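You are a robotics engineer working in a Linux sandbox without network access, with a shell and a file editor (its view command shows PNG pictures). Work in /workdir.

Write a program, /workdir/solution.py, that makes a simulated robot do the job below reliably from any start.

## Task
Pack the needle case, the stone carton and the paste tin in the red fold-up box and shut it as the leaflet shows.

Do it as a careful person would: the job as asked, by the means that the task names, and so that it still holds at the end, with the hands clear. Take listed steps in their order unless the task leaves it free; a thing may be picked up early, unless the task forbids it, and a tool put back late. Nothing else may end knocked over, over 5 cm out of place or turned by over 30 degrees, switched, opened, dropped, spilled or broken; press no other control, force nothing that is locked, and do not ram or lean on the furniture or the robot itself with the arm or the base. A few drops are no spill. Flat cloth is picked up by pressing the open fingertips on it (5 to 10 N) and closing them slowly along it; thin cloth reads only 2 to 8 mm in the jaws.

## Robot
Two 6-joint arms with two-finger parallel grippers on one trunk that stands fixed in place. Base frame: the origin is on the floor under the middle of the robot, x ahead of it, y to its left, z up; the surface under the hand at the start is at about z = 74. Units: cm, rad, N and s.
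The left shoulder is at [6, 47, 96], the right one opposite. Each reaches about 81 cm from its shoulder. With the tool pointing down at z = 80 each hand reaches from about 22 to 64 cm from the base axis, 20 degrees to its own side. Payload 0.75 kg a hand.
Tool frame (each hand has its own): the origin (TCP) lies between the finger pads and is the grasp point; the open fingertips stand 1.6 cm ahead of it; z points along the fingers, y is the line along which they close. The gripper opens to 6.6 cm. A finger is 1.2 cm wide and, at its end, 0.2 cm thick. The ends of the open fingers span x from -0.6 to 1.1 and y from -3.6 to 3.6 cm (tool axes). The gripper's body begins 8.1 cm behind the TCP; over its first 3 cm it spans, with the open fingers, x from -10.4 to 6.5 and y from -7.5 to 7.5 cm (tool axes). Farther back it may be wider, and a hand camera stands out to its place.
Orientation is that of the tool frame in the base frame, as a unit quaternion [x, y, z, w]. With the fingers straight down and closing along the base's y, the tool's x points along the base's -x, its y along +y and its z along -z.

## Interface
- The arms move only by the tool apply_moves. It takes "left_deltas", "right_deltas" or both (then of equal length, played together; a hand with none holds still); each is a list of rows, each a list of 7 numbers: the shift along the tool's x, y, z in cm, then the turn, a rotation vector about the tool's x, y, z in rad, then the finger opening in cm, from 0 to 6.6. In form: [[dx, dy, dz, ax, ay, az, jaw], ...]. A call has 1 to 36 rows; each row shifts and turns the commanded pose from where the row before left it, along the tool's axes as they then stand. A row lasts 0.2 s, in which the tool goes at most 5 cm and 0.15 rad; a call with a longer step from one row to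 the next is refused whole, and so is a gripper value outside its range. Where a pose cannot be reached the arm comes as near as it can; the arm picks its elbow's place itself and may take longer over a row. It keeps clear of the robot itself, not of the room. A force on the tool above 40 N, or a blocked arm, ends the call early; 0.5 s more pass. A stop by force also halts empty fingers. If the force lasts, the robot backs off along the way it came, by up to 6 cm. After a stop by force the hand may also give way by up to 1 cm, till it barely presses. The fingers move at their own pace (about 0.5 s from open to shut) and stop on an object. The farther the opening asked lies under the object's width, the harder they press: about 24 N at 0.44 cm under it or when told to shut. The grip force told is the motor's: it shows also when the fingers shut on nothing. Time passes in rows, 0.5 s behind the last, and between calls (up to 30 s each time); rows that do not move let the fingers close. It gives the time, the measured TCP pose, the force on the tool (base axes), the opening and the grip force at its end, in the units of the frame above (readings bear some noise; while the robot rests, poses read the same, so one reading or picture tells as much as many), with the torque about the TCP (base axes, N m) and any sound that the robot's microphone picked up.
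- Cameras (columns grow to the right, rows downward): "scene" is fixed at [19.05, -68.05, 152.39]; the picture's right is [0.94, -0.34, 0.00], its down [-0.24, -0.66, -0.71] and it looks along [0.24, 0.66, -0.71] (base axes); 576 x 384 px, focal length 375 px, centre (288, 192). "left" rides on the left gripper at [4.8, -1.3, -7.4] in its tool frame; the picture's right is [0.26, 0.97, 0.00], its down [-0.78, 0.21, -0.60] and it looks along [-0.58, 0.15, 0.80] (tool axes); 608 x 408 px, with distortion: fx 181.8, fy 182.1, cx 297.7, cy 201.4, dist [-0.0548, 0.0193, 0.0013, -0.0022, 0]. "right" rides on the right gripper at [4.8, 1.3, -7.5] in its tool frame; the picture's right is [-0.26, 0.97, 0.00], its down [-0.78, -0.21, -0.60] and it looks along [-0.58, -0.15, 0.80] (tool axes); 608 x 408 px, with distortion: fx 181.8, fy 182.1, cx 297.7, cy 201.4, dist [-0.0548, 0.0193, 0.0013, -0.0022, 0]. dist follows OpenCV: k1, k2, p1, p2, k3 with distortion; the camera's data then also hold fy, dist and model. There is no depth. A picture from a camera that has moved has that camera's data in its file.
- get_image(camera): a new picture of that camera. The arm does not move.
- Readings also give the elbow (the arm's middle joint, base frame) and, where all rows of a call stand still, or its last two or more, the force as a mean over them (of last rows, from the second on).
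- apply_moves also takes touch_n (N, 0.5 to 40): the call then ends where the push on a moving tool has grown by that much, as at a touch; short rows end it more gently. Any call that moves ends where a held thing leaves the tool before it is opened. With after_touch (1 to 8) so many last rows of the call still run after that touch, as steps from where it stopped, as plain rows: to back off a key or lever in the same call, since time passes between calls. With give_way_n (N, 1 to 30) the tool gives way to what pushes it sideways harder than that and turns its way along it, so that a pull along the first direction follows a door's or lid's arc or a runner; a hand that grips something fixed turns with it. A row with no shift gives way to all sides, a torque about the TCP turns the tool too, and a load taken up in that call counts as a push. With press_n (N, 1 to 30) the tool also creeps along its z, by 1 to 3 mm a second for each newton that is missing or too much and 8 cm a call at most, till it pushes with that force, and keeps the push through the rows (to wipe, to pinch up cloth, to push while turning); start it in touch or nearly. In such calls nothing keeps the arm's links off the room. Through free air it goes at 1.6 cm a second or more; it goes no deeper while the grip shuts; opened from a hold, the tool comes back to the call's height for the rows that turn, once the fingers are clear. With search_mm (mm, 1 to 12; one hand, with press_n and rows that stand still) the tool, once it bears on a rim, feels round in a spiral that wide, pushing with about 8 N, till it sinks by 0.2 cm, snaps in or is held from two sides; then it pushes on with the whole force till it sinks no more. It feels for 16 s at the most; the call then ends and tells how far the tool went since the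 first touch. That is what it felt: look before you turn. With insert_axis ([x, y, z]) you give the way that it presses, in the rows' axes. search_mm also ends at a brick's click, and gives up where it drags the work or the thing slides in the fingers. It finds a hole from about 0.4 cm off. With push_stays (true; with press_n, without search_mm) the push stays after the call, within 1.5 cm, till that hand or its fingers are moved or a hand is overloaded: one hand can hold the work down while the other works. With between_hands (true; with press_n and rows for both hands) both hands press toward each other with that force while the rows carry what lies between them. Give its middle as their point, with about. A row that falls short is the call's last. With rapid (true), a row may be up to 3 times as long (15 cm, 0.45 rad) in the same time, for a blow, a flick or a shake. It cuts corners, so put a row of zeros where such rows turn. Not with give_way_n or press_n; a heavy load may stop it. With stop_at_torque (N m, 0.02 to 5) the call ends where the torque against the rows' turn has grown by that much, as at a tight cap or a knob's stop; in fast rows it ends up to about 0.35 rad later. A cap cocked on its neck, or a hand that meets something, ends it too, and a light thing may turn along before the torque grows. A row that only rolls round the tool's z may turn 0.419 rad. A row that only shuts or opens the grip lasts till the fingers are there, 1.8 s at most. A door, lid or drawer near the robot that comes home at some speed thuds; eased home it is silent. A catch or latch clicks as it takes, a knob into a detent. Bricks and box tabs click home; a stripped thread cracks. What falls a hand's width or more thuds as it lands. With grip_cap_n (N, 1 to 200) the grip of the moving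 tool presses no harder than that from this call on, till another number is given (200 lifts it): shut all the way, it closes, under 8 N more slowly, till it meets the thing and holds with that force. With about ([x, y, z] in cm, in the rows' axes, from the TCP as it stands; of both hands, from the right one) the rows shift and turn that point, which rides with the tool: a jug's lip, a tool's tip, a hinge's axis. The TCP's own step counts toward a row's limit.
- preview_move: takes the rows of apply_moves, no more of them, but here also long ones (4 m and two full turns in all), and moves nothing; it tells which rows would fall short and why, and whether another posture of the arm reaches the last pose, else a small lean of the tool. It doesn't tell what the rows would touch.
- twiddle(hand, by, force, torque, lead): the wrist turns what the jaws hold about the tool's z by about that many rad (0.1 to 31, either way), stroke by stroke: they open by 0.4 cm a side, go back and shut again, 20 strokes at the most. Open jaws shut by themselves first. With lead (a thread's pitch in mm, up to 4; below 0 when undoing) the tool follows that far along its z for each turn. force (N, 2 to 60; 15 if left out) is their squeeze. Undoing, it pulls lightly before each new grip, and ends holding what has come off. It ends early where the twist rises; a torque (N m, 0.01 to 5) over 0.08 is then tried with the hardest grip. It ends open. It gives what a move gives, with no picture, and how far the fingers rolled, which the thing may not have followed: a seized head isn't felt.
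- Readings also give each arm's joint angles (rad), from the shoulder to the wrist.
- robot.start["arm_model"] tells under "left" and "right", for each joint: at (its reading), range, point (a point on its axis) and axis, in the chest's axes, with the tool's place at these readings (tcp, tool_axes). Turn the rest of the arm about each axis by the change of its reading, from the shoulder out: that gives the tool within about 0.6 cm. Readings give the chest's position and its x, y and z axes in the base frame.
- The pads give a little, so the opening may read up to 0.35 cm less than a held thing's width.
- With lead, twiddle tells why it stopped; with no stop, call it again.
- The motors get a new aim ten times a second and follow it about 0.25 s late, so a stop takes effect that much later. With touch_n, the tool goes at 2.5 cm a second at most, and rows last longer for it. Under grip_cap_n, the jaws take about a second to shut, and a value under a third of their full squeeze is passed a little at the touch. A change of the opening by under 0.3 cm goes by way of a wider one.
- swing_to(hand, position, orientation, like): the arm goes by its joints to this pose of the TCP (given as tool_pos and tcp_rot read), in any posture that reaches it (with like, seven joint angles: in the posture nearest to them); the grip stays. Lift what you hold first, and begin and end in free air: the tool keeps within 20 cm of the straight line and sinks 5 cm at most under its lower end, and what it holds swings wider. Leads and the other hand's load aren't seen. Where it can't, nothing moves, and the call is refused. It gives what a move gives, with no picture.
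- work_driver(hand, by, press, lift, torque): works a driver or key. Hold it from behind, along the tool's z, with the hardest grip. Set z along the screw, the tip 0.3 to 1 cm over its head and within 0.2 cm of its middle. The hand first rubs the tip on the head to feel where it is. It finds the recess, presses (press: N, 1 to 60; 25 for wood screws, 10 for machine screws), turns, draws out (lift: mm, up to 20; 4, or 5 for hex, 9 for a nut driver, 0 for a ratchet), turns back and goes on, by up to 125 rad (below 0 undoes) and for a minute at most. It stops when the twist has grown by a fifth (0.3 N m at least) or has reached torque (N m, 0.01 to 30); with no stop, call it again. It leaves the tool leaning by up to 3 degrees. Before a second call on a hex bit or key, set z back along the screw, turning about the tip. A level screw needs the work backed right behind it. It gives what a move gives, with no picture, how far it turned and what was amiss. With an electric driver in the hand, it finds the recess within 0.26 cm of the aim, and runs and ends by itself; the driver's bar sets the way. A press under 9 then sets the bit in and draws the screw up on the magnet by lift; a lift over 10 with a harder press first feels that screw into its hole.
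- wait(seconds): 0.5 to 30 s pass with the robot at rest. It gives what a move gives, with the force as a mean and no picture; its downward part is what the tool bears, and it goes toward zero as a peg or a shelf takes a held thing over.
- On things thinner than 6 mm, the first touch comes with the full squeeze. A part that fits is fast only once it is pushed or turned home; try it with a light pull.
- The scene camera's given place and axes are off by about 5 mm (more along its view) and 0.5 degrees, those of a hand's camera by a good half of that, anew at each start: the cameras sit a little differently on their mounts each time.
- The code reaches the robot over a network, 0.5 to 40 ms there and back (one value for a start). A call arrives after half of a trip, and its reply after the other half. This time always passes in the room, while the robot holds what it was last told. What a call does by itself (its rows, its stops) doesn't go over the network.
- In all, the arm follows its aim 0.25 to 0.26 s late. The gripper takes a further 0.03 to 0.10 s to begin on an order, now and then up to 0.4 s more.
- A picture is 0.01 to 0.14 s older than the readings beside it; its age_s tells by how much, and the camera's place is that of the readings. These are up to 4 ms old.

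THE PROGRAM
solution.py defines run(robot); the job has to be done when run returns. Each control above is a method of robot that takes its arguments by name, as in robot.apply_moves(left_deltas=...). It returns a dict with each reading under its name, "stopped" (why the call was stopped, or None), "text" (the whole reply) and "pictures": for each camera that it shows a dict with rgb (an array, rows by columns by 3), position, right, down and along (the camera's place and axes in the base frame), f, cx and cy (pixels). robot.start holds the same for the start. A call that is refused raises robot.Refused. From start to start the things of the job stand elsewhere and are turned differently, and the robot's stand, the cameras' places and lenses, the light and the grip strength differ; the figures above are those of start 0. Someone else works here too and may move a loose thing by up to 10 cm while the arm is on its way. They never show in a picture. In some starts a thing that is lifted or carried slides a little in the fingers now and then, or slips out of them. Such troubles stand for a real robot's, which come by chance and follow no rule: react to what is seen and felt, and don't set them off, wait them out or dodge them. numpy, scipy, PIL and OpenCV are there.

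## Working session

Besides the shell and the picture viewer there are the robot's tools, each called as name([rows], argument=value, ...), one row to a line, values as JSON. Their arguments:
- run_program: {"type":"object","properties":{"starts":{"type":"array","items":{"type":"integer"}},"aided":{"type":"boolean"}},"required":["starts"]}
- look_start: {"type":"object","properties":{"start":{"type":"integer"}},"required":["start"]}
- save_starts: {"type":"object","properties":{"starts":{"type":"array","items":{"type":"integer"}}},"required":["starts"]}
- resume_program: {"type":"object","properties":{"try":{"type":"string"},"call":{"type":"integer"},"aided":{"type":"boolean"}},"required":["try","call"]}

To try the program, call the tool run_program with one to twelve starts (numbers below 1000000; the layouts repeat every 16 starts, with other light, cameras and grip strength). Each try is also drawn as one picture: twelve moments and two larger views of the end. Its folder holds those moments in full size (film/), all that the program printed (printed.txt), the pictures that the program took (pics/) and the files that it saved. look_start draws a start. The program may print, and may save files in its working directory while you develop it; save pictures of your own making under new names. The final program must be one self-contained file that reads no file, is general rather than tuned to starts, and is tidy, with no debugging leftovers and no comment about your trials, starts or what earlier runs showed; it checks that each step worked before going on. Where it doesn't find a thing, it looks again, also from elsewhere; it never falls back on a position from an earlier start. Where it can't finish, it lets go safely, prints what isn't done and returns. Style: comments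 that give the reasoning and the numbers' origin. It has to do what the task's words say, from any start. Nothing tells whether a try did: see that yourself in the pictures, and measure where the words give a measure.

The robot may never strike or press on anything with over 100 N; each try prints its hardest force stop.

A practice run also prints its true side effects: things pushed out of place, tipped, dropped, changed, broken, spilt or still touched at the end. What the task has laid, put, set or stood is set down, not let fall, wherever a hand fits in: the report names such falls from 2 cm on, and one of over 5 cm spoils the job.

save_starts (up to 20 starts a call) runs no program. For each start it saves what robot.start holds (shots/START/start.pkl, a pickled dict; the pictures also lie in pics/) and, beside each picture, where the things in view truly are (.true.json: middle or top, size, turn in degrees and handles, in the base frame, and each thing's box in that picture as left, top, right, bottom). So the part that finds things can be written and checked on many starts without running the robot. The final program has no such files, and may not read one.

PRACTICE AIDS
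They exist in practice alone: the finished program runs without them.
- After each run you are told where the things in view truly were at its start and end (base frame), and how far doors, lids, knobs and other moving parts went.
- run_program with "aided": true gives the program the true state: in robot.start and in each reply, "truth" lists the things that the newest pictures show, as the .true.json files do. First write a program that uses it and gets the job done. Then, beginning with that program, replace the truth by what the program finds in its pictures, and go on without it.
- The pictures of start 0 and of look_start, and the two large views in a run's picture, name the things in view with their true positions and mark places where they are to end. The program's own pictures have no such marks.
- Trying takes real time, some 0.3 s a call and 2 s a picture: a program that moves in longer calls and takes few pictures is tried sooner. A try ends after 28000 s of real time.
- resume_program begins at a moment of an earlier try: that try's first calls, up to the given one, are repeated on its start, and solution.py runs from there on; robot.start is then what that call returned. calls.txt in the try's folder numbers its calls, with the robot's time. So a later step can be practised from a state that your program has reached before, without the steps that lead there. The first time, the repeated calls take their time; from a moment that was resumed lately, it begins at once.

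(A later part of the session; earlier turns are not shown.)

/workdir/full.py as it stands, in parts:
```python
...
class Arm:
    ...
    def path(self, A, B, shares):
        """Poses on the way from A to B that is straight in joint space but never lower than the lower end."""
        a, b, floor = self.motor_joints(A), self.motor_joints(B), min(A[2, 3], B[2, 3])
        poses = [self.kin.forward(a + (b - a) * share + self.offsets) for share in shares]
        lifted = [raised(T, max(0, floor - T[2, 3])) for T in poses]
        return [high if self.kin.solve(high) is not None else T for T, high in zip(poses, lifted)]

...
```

run_program(starts=[238,226,229,237,232,224,225,227])

```text
start 238: the program ran to its end; ended at 910 s after 383 calls; force stops 0; side effects: none; picture: runs/095_start238/film.png
truly, at the start (base frame, cm): needle case middle [27.2, 36.3, 74.9], turned 82.0 degrees; red fold-up box inside top [37.5, 2.6, 74.3], turned -177.0 degrees; stone carton middle [46.8, -40.1, 75.0], turned 171.0 degrees; paste tin middle [49.0, 26.5, 75.0], turned -112.0 degrees; red fold-up box middle [37.5, 2.8, 74.1], turned -177.0 degrees; red fold-up box inner wall middle [36.7, 19.3, 74.1], turned to 0.0 degrees (shut 90.0, open 0.0); red fold-up box wall top middle [36.9, 16.6, 74.1], turned to -0.0 degrees (shut 90.0, open 0.0); red fold-up box front wall middle [37.0, 13.8, 74.1], turned to -0.0 degrees (shut 90.0, open 0.0); red fold-up box right front ear middle [25.4, 13.5, 74.1], turned to -0.0 degrees (shut 90.0, open 0.0); red fold-up box left front ear middle [48.5, 14.5, 74.1], turned to -0.0 degrees (shut 90.0, open 0.0); red fold-up box right back ear middle [26.5, -8.8, 74.1], turned to 0.0 degrees (shut 90.0, open 0.0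); red fold-up box back wall middle [38.0, -8.3, 74.1], turned to -0.0 degrees (shut 90.0, open 0.0); red fold-up box right lid wing middle [27.9, -19.6, 74.1], turned to 0.0 degrees (shut 90.0, open 0.0); red fold-up box right side middle [25.9, 2.3, 74.1], turned to 0.0 degrees (shut 90.0, open 0.0); red fold-up box left side middle [49.0, 3.3, 74.1], turned to 0.0 degrees (shut 90.0, open 0.0); red fold-up box lid middle [38.5, -18.8, 74.1], turned to 0.0 degrees (shut 90.0, open 0.0)
truly, at the end (base frame, cm): red fold-up box middle [38.3, 3.5, 74.1], turned -180.0 degrees; red fold-up box wall top middle [38.2, 11.9, 79.0], turned to 89.0 degrees (shut 90.0, open 0.0); red fold-up box front wall middle [38.2, 12.2, 76.6], turned to 89.4 degrees (shut 90.0, open 0.0); red fold-up box inner wall middle [38.2, 11.5, 76.6], turned to 90.2 degrees (shut 90.0, open 0.0); red fold-up box lid flap middle [38.2, 11.0, 76.6], turned to 85.9 degrees (shut 90.0, open 0.0); red fold-up box back wall middle [38.3, -5.2, 76.6], turned to 87.5 degrees (shut 90.0, open 0.0); red fold-up box lid middle [38.3, 2.8, 78.8], turned to 93.8 degrees (shut 90.0, open 0.0); red fold-up box right side middle [29.1, 3.5, 76.6], turned to 89.4 degrees (shut 90.0, open 0.0); red fold-up box right lid wing middle [29.6, 3.1, 76.9], turned to 89.7 degrees (shut 90.0, open 0.0); red fold-up box left side middle [47.4, 3.6, 76.6], turned to 89.4 degrees (shut 90.0, open 0.0)
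truly, parts that move: red fold-up box inner wall turns from 90 (shut) to 0 (open) degrees: 0 at the start, 0 to 121.5 on the way, 90.2 at the end; red fold-up box wall top turns from 90 (shut) to 0 (open) degrees: -0 at the start, -0 to 92.1 on the way, 89 at the end; red fold-up box front wall turns from 90 (shut) to 0 (open) degrees: -0 at the start, -8.1 to 90.6 on the way, 89.4 at the end; red fold-up box right front ear turns from 90 (shut) to 0 (open) degrees: -0 at the start, -54.3 to 134.9 on the way, 89.6 at the end; red fold-up box left front ear turns from 90 (shut) to 0 (open) degrees: -0 at the start, -28.3 to 133.2 on the way, 89.6 at the end; red fold-up box right back ear turns from 90 (shut) to 0 (open) degrees: 0 at the start, -54.2 to 155.8 on the way, 89.4 at the end; red fold-up box back wall turns from 90 (shut) to 0 (open) degrees: -0 at the start, -1.7 to 90.6 on the way, 87.5 at the end; red fold-up box right lid wing turns from 90 (shut) to 0 (open) degrees: 0 at the start, 0 to 151.1 on the way, 89.7 at the end
Trying again: the paste tin is not in the jaws
The three things are packed and the box is shut.

start 226: the program ran to its end; ended at 878 s after 374 calls; force stops 0; side effects: none; picture: runs/095_start226/film.png
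truly, at the start (base frame, cm): needle case middle [50.4, 40.1, 74.9], turned 136.0 degrees; red fold-up box inside top [39.8, 12.9, 74.3], turned 171.0 degrees; stone carton middle [33.6, -40.3, 75.0], turned 153.0 degrees; paste tin middle [38.1, 39.7, 75.0], turned -34.0 degrees; red fold-up box middle [39.8, 13.1, 74.1], turned 171.0 degrees; red fold-up box lid middle [36.3, -8.3, 74.1], turned to 0.0 degrees (shut 90.0, open 0.0); red fold-up box back wall middle [38.0, 2.1, 74.1], turned to -0.0 degrees (shut 90.0, open 0.0); red fold-up box right lid wing middle [25.8, -6.9, 74.1], turned to 0.0 degrees (shut 90.0, open 0.0); red fold-up box inner wall middle [42.5, 29.4, 74.1], turned to 0.0 degrees (shut 90.0, open 0.0); red fold-up box left lid wing middle [46.6, -10.3, 74.1], turned to 0.0 degrees (shut 90.0, open 0.0); red fold-up box lid flap middle [34.6, -18.2, 74.1], turned to 0.0 degrees (shut 90.0, open 0.0); red fold-up box right back ear middle [26.6, 4.1, 74.1], turned to 0.0 degrees (shut 90.0, open 0.0); red fold-up box wall top middle [42.0, 26.7, 74.1], turned to -0.0 degrees (shut 90.0, open 0.0); red fold-up box left back ear middle [49.4, 0.3, 74.1], turned to 0.0 degrees (shut 90.0, open 0.0); red fold-up box front wall middle [41.6, 24.0, 74.1], turned to -0.0 degrees (shut 90.0, open 0.0); red fold-up box left front ear middle [53.0, 22.3, 74.1], turned to -0.0 degrees (shut 90.0, open 0.0)
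truly, at the end (base frame, cm): red fold-up box middle [39.1, 3.9, 74.1], turned 179.0 degrees; red fold-up box wall top middle [39.1, 12.3, 79.0], turned to 87.6 degrees (shut 90.0, open 0.0); red fold-up box front wall middle [39.1, 12.6, 76.6], turned to 89.4 degrees (shut 90.0, open 0.0); red fold-up box inner wall middle [39.1, 11.9, 76.6], turned to 91.5 degrees (shut 90.0, open 0.0); red fold-up box lid flap middle [39.1, 11.4, 76.4], turned to 85.4 degrees (shut 90.0, open 0.0); red fold-up box lid middle [39.0, 3.2, 78.7], turned to 94.4 degrees (shut 90.0, open 0.0); red fold-up box back wall middle [39.0, -4.8, 76.6], turned to 87.6 degrees (shut 90.0, open 0.0); red fold-up box right side middle [29.9, 4.0, 76.6], turned to 89.6 degrees (shut 90.0, open 0.0); red fold-up box right lid wing middle [30.3, 3.6, 76.8], turned to 89.6 degrees (shut 90.0, open 0.0); red fold-up box left side middle [48.2, 3.8, 76.6], turned to 89.6 degrees (shut 90.0, open 0.0)
truly, parts that move: red fold-up box lid turns from 90 (shut) to 0 (open) degrees: 0 at the start, -4.1 to 94.4 on the way, 94.4 at the end; red fold-up box back wall turns from 90 (shut) to 0 (open) degrees: -0 at the start, -1.7 to 90.6 on the way, 87.6 at the end; red fold-up box right lid wing turns from 90 (shut) to 0 (open) degrees: 0 at the start, 0 to 151.4 on the way, 89.6 at the end; red fold-up box inner wall turns from 90 (shut) to 0 (open) degrees: 0 at the start, 0 to 124.2 on the way, 91.5 at the end; red fold-up box left lid wing turns from 90 (shut) to 0 (open) degrees: 0 at the start, -0.4 to 148.2 on the way, 88.2 at the end; red fold-up box lid flap turns from 90 (shut) to 0 (open) degrees: 0 at the start, -18.1 to 116.9 on the way, 85.4 at the end; red fold-up box right back ear turns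 from 90 (shut) to 0 (open) degrees: 0 at the start, -68.6 to 156.1 on the way, 89.4 at the end; red fold-up box wall top turns from 90 (shut) to 0 (open) degrees: -0 at the start, -0 to 91.1 on the way, 87.6 at the end
The three things are packed and the box is shut.

start 229: the program ran to its end; ended at 884 s after 375 calls; force stops 0; side effects: none; picture: runs/095_start229/film.png
truly, at the start (base frame, cm): needle case middle [39.3, 44.4, 74.9], turned 49.0 degrees; red fold-up box inside top [39.6, -0.2, 74.3], turned 165.0 degrees; stone carton middle [56.5, -36.6, 75.0], turned -174.0 degrees; paste tin middle [29.0, 23.5, 75.0], turned -41.0 degrees; red fold-up box middle [39.7, 0.0, 74.1], turned 165.0 degrees; red fold-up box back wall middle [36.9, -10.7, 74.1], turned to -0.0 degrees (shut 90.0, open 0.0); red fold-up box right back ear middle [25.7, -7.8, 74.1], turned to 0.0 degrees (shut 90.0, open 0.0); red fold-up box right side middle [28.5, 2.9, 74.1], turned to 0.0 degrees (shut 90.0, open 0.0); red fold-up box lid middle [34.2, -21.0, 74.1], turned to 0.0 degrees (shut 90.0, open 0.0); red fold-up box left back ear middle [48.1, -13.6, 74.1], turned to 0.0 degrees (shut 90.0, open 0.0); red fold-up box right lid wing middle [23.9, -18.6, 74.1], turned to 0.0 degrees (shut 90.0, open 0.0); red fold-up box left side middle [50.8, -2.9, 74.1], turned to 0.0 degrees (shut 90.0, open 0.0); red fold-up box left lid wing middle [44.4, -23.9, 74.1], turned to 0.0 degrees (shut 90.0, open 0.0); red fold-up box front wall middle [42.4, 10.7, 74.1], turned to -0.0 degrees (shut 90.0, open 0.0); red fold-up box right front ear middle [31.3, 13.8, 74.1], turned to -0.0 degrees (shut 90.0, open 0.0); red fold-up box inner wall middle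 [43.8, 16.0, 74.1], turned to 0.0 degrees (shut 90.0, open 0.0)
truly, at the end (base frame, cm): red fold-up box inside top [38.5, 4.3, 74.3], turned 178.0 degrees; red fold-up box middle [38.5, 4.5, 74.1], turned 178.0 degrees; red fold-up box wall top middle [38.8, 12.9, 79.0], turned to 86.0 degrees (shut 90.0, open 0.0); red fold-up box front wall middle [38.8, 13.2, 76.6], turned to 89.4 degrees (shut 90.0, open 0.0); red fold-up box inner wall middle [38.8, 12.5, 76.6], turned to 93.2 degrees (shut 90.0, open 0.0); red fold-up box lid flap middle [38.7, 12.0, 76.5], turned to 85.4 degrees (shut 90.0, open 0.0); red fold-up box lid middle [38.5, 3.8, 78.7], turned to 94.3 degrees (shut 90.0, open 0.0); red fold-up box right side middle [29.4, 4.8, 76.6], turned to 89.5 degrees (shut 90.0, open 0.0); red fold-up box back wall middle [38.3, -4.2, 76.6], turned to 87.5 degrees (shut 90.0, open 0.0); red fold-up box right lid wing middle [29.8, 4.3, 76.8], turned to 89.1 degrees (shut 90.0, open 0.0); red fold-up box left side middle [47.7, 4.3, 76.6], turned to 89.5 degrees (shut 90.0, open 0.0)
truly, parts that move: red fold-up box back wall turns from 90 (shut) to 0 (open) degrees: -0 at the start, -1.6 to 90.6 on the way, 87.5 at the end; red fold-up box right back ear turns from 90 (shut) to 0 (open) degrees: 0 at the start, -73.6 to 156.9 on the way, 89.5 at the end; red fold-up box right side turns from 90 (shut) to 0 (open) degrees: 0 at the start, 0 to 159.3 on the way, 89.5 at the end; red fold-up box lid turns from 90 (shut) to 0 (open) degrees: 0 at the start, -4.2 to 94.3 on the way, 94.3 at the end; red fold-up box left back ear turns from 90 (shut) to 0 (open) degrees: 0 at the start, -33 to 155.7 on the way, 89.5 at the end; red fold-up box right lid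 wing turns from 90 (shut) to 0 (open) degrees: 0 at the start, -0.2 to 150.3 on the way, 89.1 at the end; red fold-up box left side turns from 90 (shut) to 0 (open) degrees: 0 at the start, -0.3 to 147.9 on the way, 89.5 at the end; red fold-up box left lid wing turns from 90 (shut) to 0 (open) degrees: 0 at the start, 0 to 149.2 on the way, 88.5 at the end
The three things are packed and the box is shut.

start 237: the program ran to its end; ended at 856 s after 359 calls; force stops 0; side effects: none; picture: runs/095_start237/film.png
truly, at the start (base frame, cm): needle case middle [42.9, 42.9, 74.9], turned -117.0 degrees; red fold-up box inside top [34.3, -4.3, 74.3], turned -19.0 degrees; stone carton middle [28.3, -50.7, 75.0], turned -93.0 degrees; paste tin middle [31.7, 38.6, 75.0], turned -74.0 degrees; red fold-up box middle [34.2, -4.4, 74.1], turned -19.0 degrees; red fold-up box lid middle [41.3, 16.0, 74.1], turned to 0.0 degrees (shut 90.0, open 0.0); red fold-up box right side middle [45.1, -8.2, 74.1], turned to 0.0 degrees (shut 90.0, open 0.0); red fold-up box right front ear middle [41.4, -18.8, 74.1], turned to -0.0 degrees (shut 90.0, open 0.0); red fold-up box left lid wing middle [31.5, 19.8, 74.1], turned to 0.0 degrees (shut 90.0, open 0.0); red fold-up box front wall middle [30.6, -14.9, 74.1], turned to -0.0 degrees (shut 90.0, open 0.0); red fold-up box wall top middle [29.7, -17.5, 74.1], turned to -0.0 degrees (shut 90.0, open 0.0); red fold-up box lid flap middle [44.7, 25.5, 74.1], turned to 0.0 degrees (shut 90.0, open 0.0); red fold-up box back wall middle [37.9, 6.0, 74.1], turned to -0.0 degrees (shut 90.0, open 0.0); red fold-up box left back ear middle [27.0, 9.8, 74.1], turned to 0.0 degrees (shut 90.0, open 0.0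); red fold-up box inner wall middle [28.8, -20.0, 74.1], turned to 0.0 degrees (shut 90.0, open 0.0); red fold-up box right lid wing middle [51.4, 12.8, 74.1], turned to 0.0 degrees (shut 90.0, open 0.0)
truly, at the end (base frame, cm): red fold-up box inside top [38.3, -3.3, 74.3], turned 3.0 degrees; red fold-up box wall top middle [38.7, -11.9, 79.0], turned to 85.4 degrees (shut 90.0, open 0.0); red fold-up box front wall middle [38.7, -12.2, 76.6], turned to 89.4 degrees (shut 90.0, open 0.0); red fold-up box inner wall middle [38.7, -11.5, 76.6], turned to 93.7 degrees (shut 90.0, open 0.0); red fold-up box back wall middle [37.9, 5.2, 76.6], turned to 87.5 degrees (shut 90.0, open 0.0); red fold-up box lid middle [38.3, -2.8, 78.7], turned to 94.2 degrees (shut 90.0, open 0.0); red fold-up box left side middle [29.2, -3.9, 76.6], turned to 89.5 degrees (shut 90.0, open 0.0); red fold-up box left lid wing middle [29.6, -3.5, 76.8], turned to 89.4 degrees (shut 90.0, open 0.0); red fold-up box right side middle [47.5, -3.1, 76.6], turned to 89.5 degrees (shut 90.0, open 0.0)
truly, parts that move: red fold-up box lid turns from 90 (shut) to 0 (open) degrees: 0 at the start, -2.9 to 94.2 on the way, 94.2 at the end; red fold-up box right side turns from 90 (shut) to 0 (open) degrees: 0 at the start, -0.1 to 147.7 on the way, 89.5 at the end; red fold-up box right front ear turns from 90 (shut) to 0 (open) degrees: -0 at the start, -32.1 to 133.6 on the way, 89.6 at the end; red fold-up box left lid wing turns from 90 (shut) to 0 (open) degrees: 0 at the start, -0.1 to 150.9 on the way, 89.4 at the end; red fold-up box front wall turns from 90 (shut) to 0 (open) degrees: -0 at the start, -8.3 to 90.5 on the way, 89.4 at the end; red fold-up box wall top turns from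 90 (shut) to 0 (open) degrees: -0 at the start, -0 to 89.3 on the way, 85.4 at the end; red fold-up box lid flap turns from 90 (shut) to 0 (open) degrees: 0 at the start, -16.5 to 115.4 on the way, 85.5 at the end; red fold-up box back wall turns from 90 (shut) to 0 (open) degrees: -0 at the start, -1.7 to 90.6 on the way, 87.5 at the end
The three things are packed and the box is shut.

start 232: the program ran to its end; ended at 900 s after 386 calls; force stops 0; side effects: none; picture: runs/095_start232/film.png
truly, at the start (base frame, cm): needle case middle [31.0, 43.8, 74.9], turned -97.0 degrees; red fold-up box inside top [45.5, 10.4, 74.3], turned 180.0 degrees; stone carton middle [44.4, -32.9, 75.0], turned -178.0 degrees; paste tin middle [28.1, 30.7, 75.0], turned 120.0 degrees; red fold-up box middle [45.5, 10.5, 74.1], turned 180.0 degrees; red fold-up box right front ear middle [34.0, 21.9, 74.1], turned to -0.0 degrees (shut 90.0, open 0.0); red fold-up box inner wall middle [45.6, 27.0, 74.1], turned to 0.0 degrees (shut 90.0, open 0.0); red fold-up box right back ear middle [33.9, -0.4, 74.1], turned to 0.0 degrees (shut 90.0, open 0.0); red fold-up box wall top middle [45.6, 24.3, 74.1], turned to -0.0 degrees (shut 90.0, open 0.0); red fold-up box right lid wing middle [34.8, -11.3, 74.1], turned to 0.0 degrees (shut 90.0, open 0.0); red fold-up box front wall middle [45.6, 21.6, 74.1], turned to -0.0 degrees (shut 90.0, open 0.0); red fold-up box back wall middle [45.4, -0.5, 74.1], turned to -0.0 degrees (shut 90.0, open 0.0); red fold-up box lid middle [45.3, -11.1, 74.1], turned to 0.0 degrees (shut 90.0, open 0.0); red fold-up box right side middle [33.9, 10.6, 74.1], turned to 0.0 degrees (shut 90.0, open 0.0); red fold-up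 box left front ear middle [57.2, 21.7, 74.1], turned to -0.0 degrees (shut 90.0, open 0.0); red fold-up box lid flap middle [45.3, -21.2, 74.1], turned to 0.0 degrees (shut 90.0, open 0.0)
truly, at the end (base frame, cm): red fold-up box wall top middle [40.0, 12.4, 79.0], turned to 86.6 degrees (shut 90.0, open 0.0); red fold-up box front wall middle [40.1, 12.8, 76.6], turned to 89.4 degrees (shut 90.0, open 0.0); red fold-up box inner wall middle [40.0, 12.1, 76.6], turned to 92.5 degrees (shut 90.0, open 0.0); red fold-up box lid flap middle [40.0, 11.6, 76.4], turned to 85.7 degrees (shut 90.0, open 0.0); red fold-up box lid middle [39.6, 3.4, 78.7], turned to 94.1 degrees (shut 90.0, open 0.0); red fold-up box right side middle [30.5, 4.6, 76.6], turned to 89.5 degrees (shut 90.0, open 0.0); red fold-up box right lid wing middle [30.9, 4.1, 76.8], turned to 88.8 degrees (shut 90.0, open 0.0); red fold-up box back wall middle [39.2, -4.6, 76.6], turned to 87.9 degrees (shut 90.0, open 0.0); red fold-up box left side middle [48.8, 3.6, 76.6], turned to 89.5 degrees (shut 90.0, open 0.0)
truly, parts that move: red fold-up box right front ear turns from 90 (shut) to 0 (open) degrees: -0 at the start, -41.2 to 132.5 on the way, 89.6 at the end; red fold-up box inner wall turns from 90 (shut) to 0 (open) degrees: 0 at the start, 0 to 125.9 on the way, 92.5 at the end; red fold-up box right back ear turns from 90 (shut) to 0 (open) degrees: 0 at the start, -41.1 to 156.7 on the way, 89.8 at the end; red fold-up box wall top turns from 90 (shut) to 0 (open) degrees: -0 at the start, -0 to 90.9 on the way, 86.6 at the end; red fold-up box right lid wing turns from 90 (shut) to 0 (open) degrees: 0 at the start, 0 to 149.8 on the way, 88.8 at the end; red fold-up box front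 wall turns from 90 (shut) to 0 (open) degrees: -0 at the start, -5.3 to 90.6 on the way, 89.4 at the end; red fold-up box back wall turns from 90 (shut) to 0 (open) degrees: -0 at the start, -1.1 to 90.6 on the way, 87.9 at the end; red fold-up box lid turns from 90 (shut) to 0 (open) degrees: 0 at the start, -4 to 94.1 on the way, 94.1 at the end
The three things are packed and the box is shut.

start 224: the program ran to its end; ended at 904 s after 381 calls; force stops 0; side effects: none; picture: runs/095_start224/film.png
truly, at the start (base frame, cm): needle case middle [61.8, 35.7, 74.9], turned -69.0 degrees; red fold-up box inside top [47.6, -3.3, 74.3], turned -172.0 degrees; stone carton middle [32.8, -36.1, 75.0], turned 52.0 degrees; paste tin middle [38.5, 33.5, 75.0], turned -28.0 degrees; red fold-up box middle [47.5, -3.2, 74.1], turned -172.0 degrees; red fold-up box right side middle [36.1, -4.8, 74.1], turned to 0.0 degrees (shut 90.0, open 0.0); red fold-up box right back ear middle [37.6, -15.7, 74.1], turned to 0.0 degrees (shut 90.0, open 0.0); red fold-up box right front ear middle [34.5, 6.4, 74.1], turned to -0.0 degrees (shut 90.0, open 0.0); red fold-up box back wall middle [49.1, -14.1, 74.1], turned to -0.0 degrees (shut 90.0, open 0.0); red fold-up box front wall middle [46.0, 7.8, 74.1], turned to -0.0 degrees (shut 90.0, open 0.0); red fold-up box right lid wing middle [40.1, -26.3, 74.1], turned to 0.0 degrees (shut 90.0, open 0.0); red fold-up box wall top middle [45.6, 10.5, 74.1], turned to -0.0 degrees (shut 90.0, open 0.0); red fold-up box inner wall middle [45.3, 13.2, 74.1], turned to 0.0 degrees (shut 90.0, open 0.0); red fold-up box lid middle [50.5, -24.6, 74.1], turned to 0.0 degrees (shut 90.0, open 0.0); red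 fold-up box left side middle [59.0, -1.6, 74.1], turned to 0.0 degrees (shut 90.0, open 0.0); red fold-up box left back ear middle [60.5, -12.5, 74.1], turned to 0.0 degrees (shut 90.0, open 0.0)
truly, at the end (base frame, cm): red fold-up box wall top middle [38.3, 12.6, 79.0], turned to 87.3 degrees (shut 90.0, open 0.0); red fold-up box front wall middle [38.3, 12.9, 76.6], turned to 89.4 degrees (shut 90.0, open 0.0); red fold-up box inner wall middle [38.3, 12.2, 76.6], turned to 91.9 degrees (shut 90.0, open 0.0); red fold-up box lid flap middle [38.3, 11.7, 76.4], turned to 85.3 degrees (shut 90.0, open 0.0); red fold-up box lid middle [38.1, 3.5, 78.7], turned to 94.4 degrees (shut 90.0, open 0.0); red fold-up box right side middle [28.9, 4.5, 76.6], turned to 89.6 degrees (shut 90.0, open 0.0); red fold-up box right lid wing middle [29.4, 4.0, 76.8], turned to 89.2 degrees (shut 90.0, open 0.0); red fold-up box back wall middle [37.8, -4.5, 76.6], turned to 87.5 degrees (shut 90.0, open 0.0); red fold-up box left side middle [47.3, 4.0, 76.6], turned to 89.6 degrees (shut 90.0, open 0.0)
truly, parts that move: red fold-up box right side turns from 90 (shut) to 0 (open) degrees: 0 at the start, 0 to 158.3 on the way, 89.6 at the end; red fold-up box right back ear turns from 90 (shut) to 0 (open) degrees: 0 at the start, -70.3 to 157.1 on the way, 89.6 at the end; red fold-up box right front ear turns from 90 (shut) to 0 (open) degrees: -0 at the start, -70.4 to 130.9 on the way, 89.6 at the end; red fold-up box back wall turns from 90 (shut) to 0 (open) degrees: -0 at the start, -1.7 to 90.6 on the way, 87.5 at the end; red fold-up box front wall turns from 90 (shut) to 0 (open) degrees: -0 at the start, -9.3 to 90.5 on the way, 89.4 at the end; red fold-up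 box right lid wing turns from 90 (shut) to 0 (open) degrees: 0 at the start, -0.2 to 150.5 on the way, 89.2 at the end; red fold-up box wall top turns from 90 (shut) to 0 (open) degrees: -0 at the start, -0 to 90.5 on the way, 87.3 at the end; red fold-up box inner wall turns from 90 (shut) to 0 (open) degrees: 0 at the start, 0 to 123.3 on the way, 91.9 at the end
The three things are packed and the box is shut.

start 225: the program ran to its end; ended at 900 s after 393 calls; force stops 0; side effects: none; picture: runs/095_start225/film.png
truly, at the start (base frame, cm): needle case middle [48.2, 27.7, 74.9], turned 79.0 degrees; red fold-up box inside top [28.0, 4.1, 74.3], turned 174.0 degrees; stone carton middle [31.1, -41.3, 75.0], turned 70.0 degrees; paste tin middle [29.6, 30.1, 75.0], turned -50.0 degrees; red fold-up box middle [28.0, 4.3, 74.1], turned 174.0 degrees; red fold-up box inner wall middle [29.8, 20.7, 74.1], turned to 0.0 degrees (shut 90.0, open 0.0); red fold-up box wall top middle [29.5, 18.0, 74.1], turned to -0.0 degrees (shut 90.0, open 0.0); red fold-up box left front ear middle [40.7, 14.2, 74.1], turned to -0.0 degrees (shut 90.0, open 0.0); red fold-up box front wall middle [29.2, 15.3, 74.1], turned to -0.0 degrees (shut 90.0, open 0.0); red fold-up box back wall middle [26.8, -6.8, 74.1], turned to -0.0 degrees (shut 90.0, open 0.0); red fold-up box left back ear middle [38.3, -7.9, 74.1], turned to 0.0 degrees (shut 90.0, open 0.0); red fold-up box right back ear middle [15.3, -5.5, 74.1], turned to 0.0 degrees (shut 90.0, open 0.0); red fold-up box left side middle [39.5, 3.0, 74.1], turned to 0.0 degrees (shut 90.0, open 0.0); red fold-up box lid middle [25.7, -17.2, 74.1], turned to 0.0 degrees (shut 90.0, open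 0.0); red fold-up box right side middle [16.5, 5.5, 74.1], turned to 0.0 degrees (shut 90.0, open 0.0); red fold-up box left lid wing middle [36.1, -18.7, 74.1], turned to 0.0 degrees (shut 90.0, open 0.0)
truly, at the end (base frame, cm): red fold-up box wall top middle [37.8, 12.3, 79.0], turned to 84.8 degrees (shut 90.0, open 0.0); red fold-up box front wall middle [37.8, 12.7, 76.6], turned to 89.4 degrees (shut 90.0, open 0.0); red fold-up box inner wall middle [37.8, 12.0, 76.7], turned to 94.3 degrees (shut 90.0, open 0.0); red fold-up box back wall middle [36.8, -4.7, 76.6], turned to 87.9 degrees (shut 90.0, open 0.0); red fold-up box lid middle [37.3, 3.3, 78.6], turned to 94.3 degrees (shut 90.0, open 0.0); red fold-up box right side middle [28.2, 4.5, 76.6], turned to 89.6 degrees (shut 90.0, open 0.0); red fold-up box left side middle [46.5, 3.5, 76.6], turned to 89.6 degrees (shut 90.0, open 0.0)
truly, parts that move: red fold-up box inner wall turns from 90 (shut) to 0 (open) degrees: 0 at the start, 0 to 126.1 on the way, 94.3 at the end; red fold-up box wall top turns from 90 (shut) to 0 (open) degrees: -0 at the start, -0 to 88.8 on the way, 84.8 at the end; red fold-up box left front ear turns from 90 (shut) to 0 (open) degrees: -0 at the start, -33.5 to 133 on the way, 89.6 at the end; red fold-up box front wall turns from 90 (shut) to 0 (open) degrees: -0 at the start, -7.1 to 90.5 on the way, 89.4 at the end; red fold-up box back wall turns from 90 (shut) to 0 (open) degrees: -0 at the start, -1.7 to 90.6 on the way, 87.9 at the end; red fold-up box left back ear turns from 90 (shut) to 0 (open) degrees: 0 at the start, -33.4 to 157.5 on the way, 90.2 at the end; red fold-up box right back ear turns from 90 (shut) to 0 (open) degrees: 0 at the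 start, -70.7 to 154.5 on the way, 90.2 at the end; red fold-up box left side turns from 90 (shut) to 0 (open) degrees: 0 at the start, -0.3 to 148.1 on the way, 89.6 at the end
The three things are packed and the box is shut.

start 227: the program ran to its end; ended at 869 s after 358 calls; force stops 0; side effects: none; picture: runs/095_start227/film.png
truly, at the start (base frame, cm): needle case middle [58.2, 40.7, 74.9], turned 146.0 degrees; red fold-up box inside top [40.6, 18.0, 74.3], turned -155.0 degrees; stone carton middle [61.3, -28.5, 75.0], turned 70.0 degrees; paste tin middle [27.8, 49.3, 75.0], turned -165.0 degrees; red fold-up box middle [40.5, 18.1, 74.1], turned -155.0 degrees; red fold-up box right back ear middle [34.8, 3.2, 74.1], turned to 0.0 degrees (shut 90.0, open 0.0); red fold-up box right side middle [30.1, 13.2, 74.1], turned to 0.0 degrees (shut 90.0, open 0.0); red fold-up box right lid wing middle [40.4, -6.2, 74.1], turned to 0.0 degrees (shut 90.0, open 0.0); red fold-up box back wall middle [45.3, 8.1, 74.1], turned to -0.0 degrees (shut 90.0, open 0.0); red fold-up box lid middle [49.8, -1.4, 74.1], turned to 0.0 degrees (shut 90.0, open 0.0); red fold-up box right front ear middle [25.3, 23.4, 74.1], turned to -0.0 degrees (shut 90.0, open 0.0); red fold-up box inner wall middle [33.5, 33.0, 74.1], turned to 0.0 degrees (shut 90.0, open 0.0); red fold-up box wall top middle [34.6, 30.6, 74.1], turned to -0.0 degrees (shut 90.0, open 0.0); red fold-up box left front ear middle [46.2, 33.2, 74.1], turned to -0.0 degrees (shut 90.0, open 0.0); red fold-up box front wall middle [35.8, 28.1, 74.1], turned to -0.0 degrees (shut 90.0, open 0.0); red fold-up box lid flap middle [54.1, -10.6, 74.1], turned to 0.0 degrees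 (shut 90.0, open 0.0)
truly, at the end (base frame, cm): red fold-up box middle [37.5, 2.5, 74.1], turned 179.0 degrees; red fold-up box wall top middle [37.6, 10.8, 79.0], turned to 84.7 degrees (shut 90.0, open 0.0); red fold-up box front wall middle [37.6, 11.2, 76.6], turned to 89.4 degrees (shut 90.0, open 0.0); red fold-up box inner wall middle [37.6, 10.5, 76.7], turned to 94.4 degrees (shut 90.0, open 0.0); red fold-up box lid flap middle [37.6, 10.0, 76.5], turned to 85.9 degrees (shut 90.0, open 0.0); red fold-up box back wall middle [37.3, -6.3, 76.6], turned to 87.7 degrees (shut 90.0, open 0.0); red fold-up box lid middle [37.5, 1.8, 78.7], turned to 93.9 degrees (shut 90.0, open 0.0); red fold-up box right side middle [28.3, 2.6, 76.6], turned to 89.4 degrees (shut 90.0, open 0.0); red fold-up box right lid wing middle [28.7, 2.2, 76.8], turned to 88.6 degrees (shut 90.0, open 0.0); red fold-up box left side middle [46.6, 2.3, 76.6], turned to 89.4 degrees (shut 90.0, open 0.0)
truly, parts that move: red fold-up box right back ear turns from 90 (shut) to 0 (open) degrees: 0 at the start, -63.8 to 156.9 on the way, 89.4 at the end; red fold-up box right side turns from 90 (shut) to 0 (open) degrees: 0 at the start, 0 to 156.3 on the way, 89.4 at the end; red fold-up box right lid wing turns from 90 (shut) to 0 (open) degrees: 0 at the start, 0 to 149.4 on the way, 88.6 at the end; red fold-up box back wall turns from 90 (shut) to 0 (open) degrees: -0 at the start, -0 to 90.6 on the way, 87.7 at the end; red fold-up box lid turns from 90 (shut) to 0 (open) degrees: 0 at the start, -3.6 to 93.9 on the way, 93.9 at the end; red fold-up box right front ear turns from 90 (shut) to 0 (open) degrees: -0 at the start, -63.8 to 136.6 on the way, 89.6 at the end; red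 fold-up box inner wall turns from 90 (shut) to 0 (open) degrees: 0 at the start, 0 to 127.1 on the way, 94.4 at the end; red fold-up box wall top turns from 90 (shut) to 0 (open) degrees: -0 at the start, -0 to 88.9 on the way, 84.7 at the end
The three things are packed and the box is shut.
```

```bash
cd /workdir; python3 ends.py 095; cat runs/095_start238/printed.txt; grep -c "" runs/095_start238/calls.txt; sed -n 1,40p ends.py
```

```text
Trying again: the paste tin is not in the jaws
The three things are packed and the box is shut.
383
"""python3 ends.py 087 [starts] : for each try, the hand picture of the packed tray before the back wall, and the last hand picture."""
import sys,glob,cv2,probe,os,numpy as np
ims=[]
for R in sorted(glob.glob('runs/%s_start*'%sys.argv[1])):
    if len(sys.argv)>2 and R.split('start')[1] not in sys.argv[2:]: continue
    P=sorted(glob.glob(R+'/pics/*.png')); hand=[p for p in P if 'scene' not in p]
    sc=[p for p in P if 'scene' in p]
    # the last four scene pictures follow back wall, two wings and flap; the two hand pictures before those show the packed tray
    k=[i for i,p in enumerate(P) if p==sc[-4]][0]
    pair=[p for p in P[:k] if 'scene' not in p][-3:-1]
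    def green(p):
        h=cv2.cvtColor(cv2.imread(p),cv2.COLOR_BGR2HSV); return ((h[...,0]>45)&(h[...,0]<90)&(h[...,1]>100)&(h[...,2]>40)).sum()
    for p in (max(pair,key=green),hand[-2]):
        i=cv2.imread(p)[::-1,::-1][90:408,124:484].copy(); cv2.putText(i,R.split('start')[1]+' '+os.path.basename(p)[:3],(5,20),0,.7,(0,200,0),2); ims.append(i)
probe.sheet(ims,4)
```

View /workdir/v/a.png

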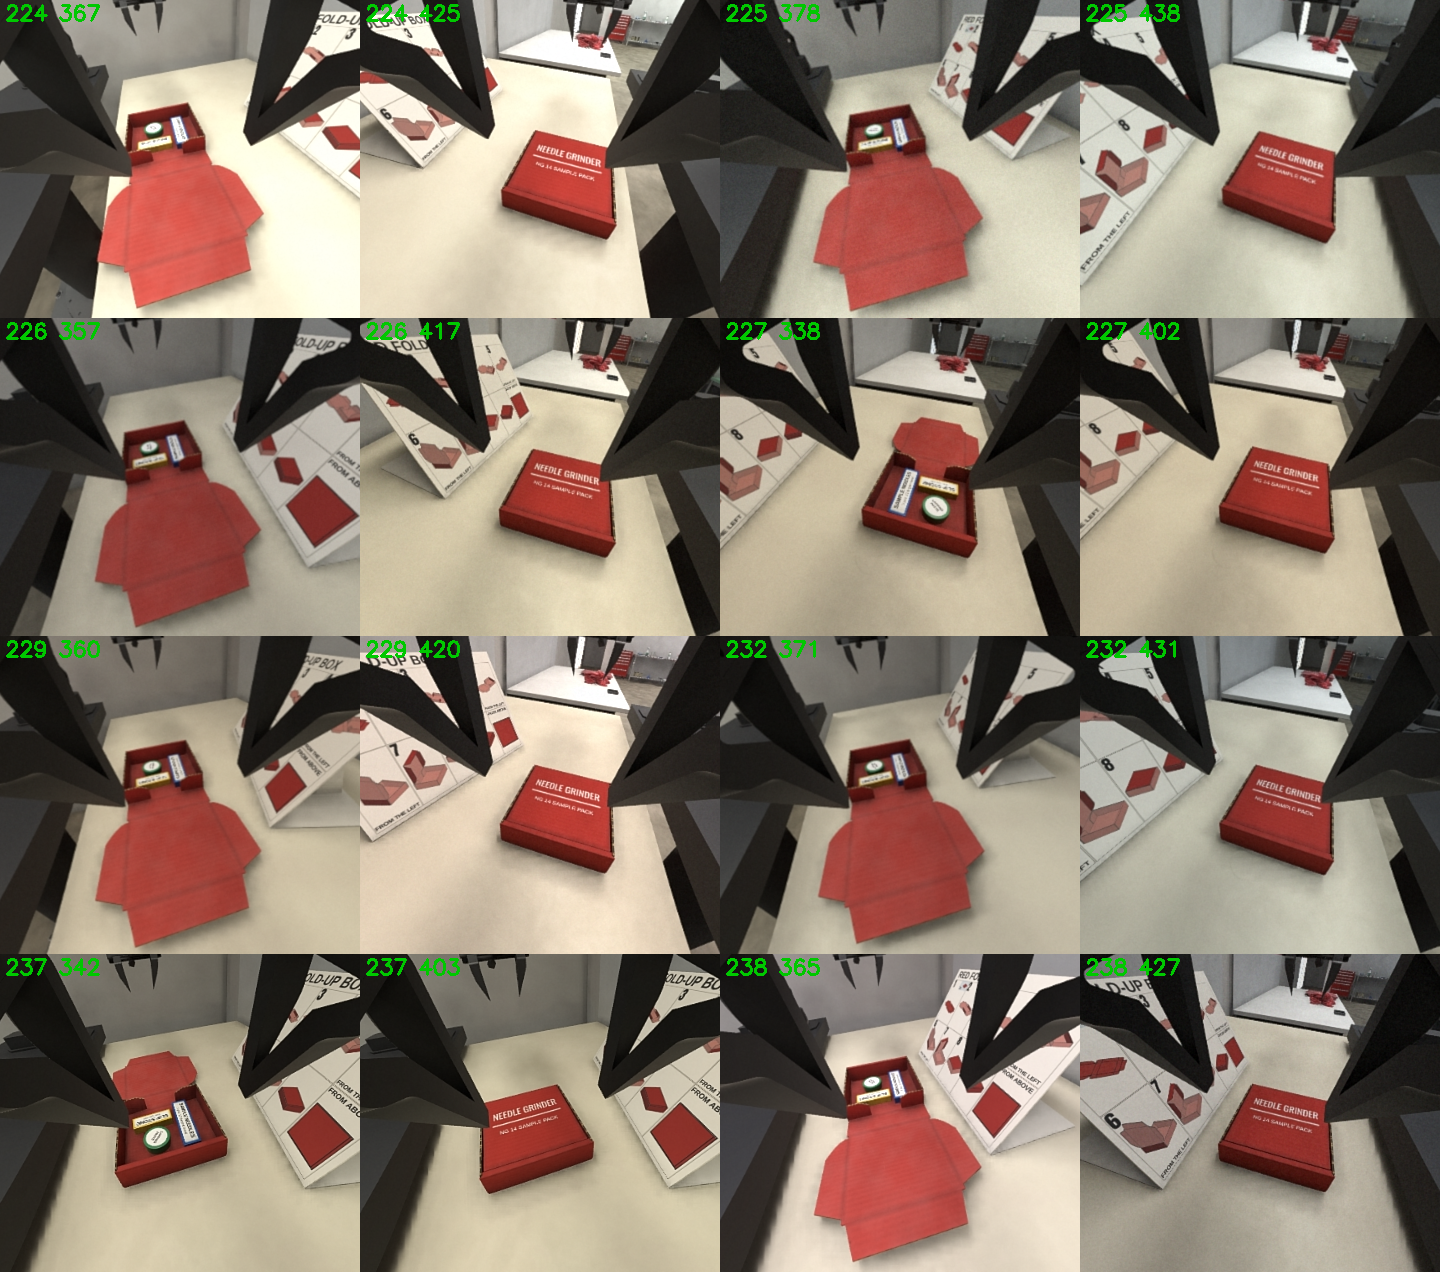

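```bash
cd /workdir && python3 - <<'EOF'
import glob,cv2,os,probe,numpy as np
P=sorted(glob.glob('runs/095_start238/pics/*.png'))
print([os.path.basename(p)[:-4] for p in P if 52<int(os.path.basename(p)[:3])<100 or 300<int(os.path.basename(p)[:3])<367])
EOF
grep -v "apply_moves$\|get_image$\|wait$\|swing_to$" runs/095_start238/calls.txt | head
```

```text
['053_scene', '054_left', '055_right', '057_left', '059_left', '063_left', '067_left', '075_left', '076_right', '091_left', '092_right', '312_left', '313_right', '315_left', '317_left', '320_left', '323_left', '325_right', '327_right', '331_right', '334_right', '336_left', '338_left', '348_left', '349_right', '351_left', '353_left', '355_left', '359_left', '362_left', '364_left', '365_right']
```

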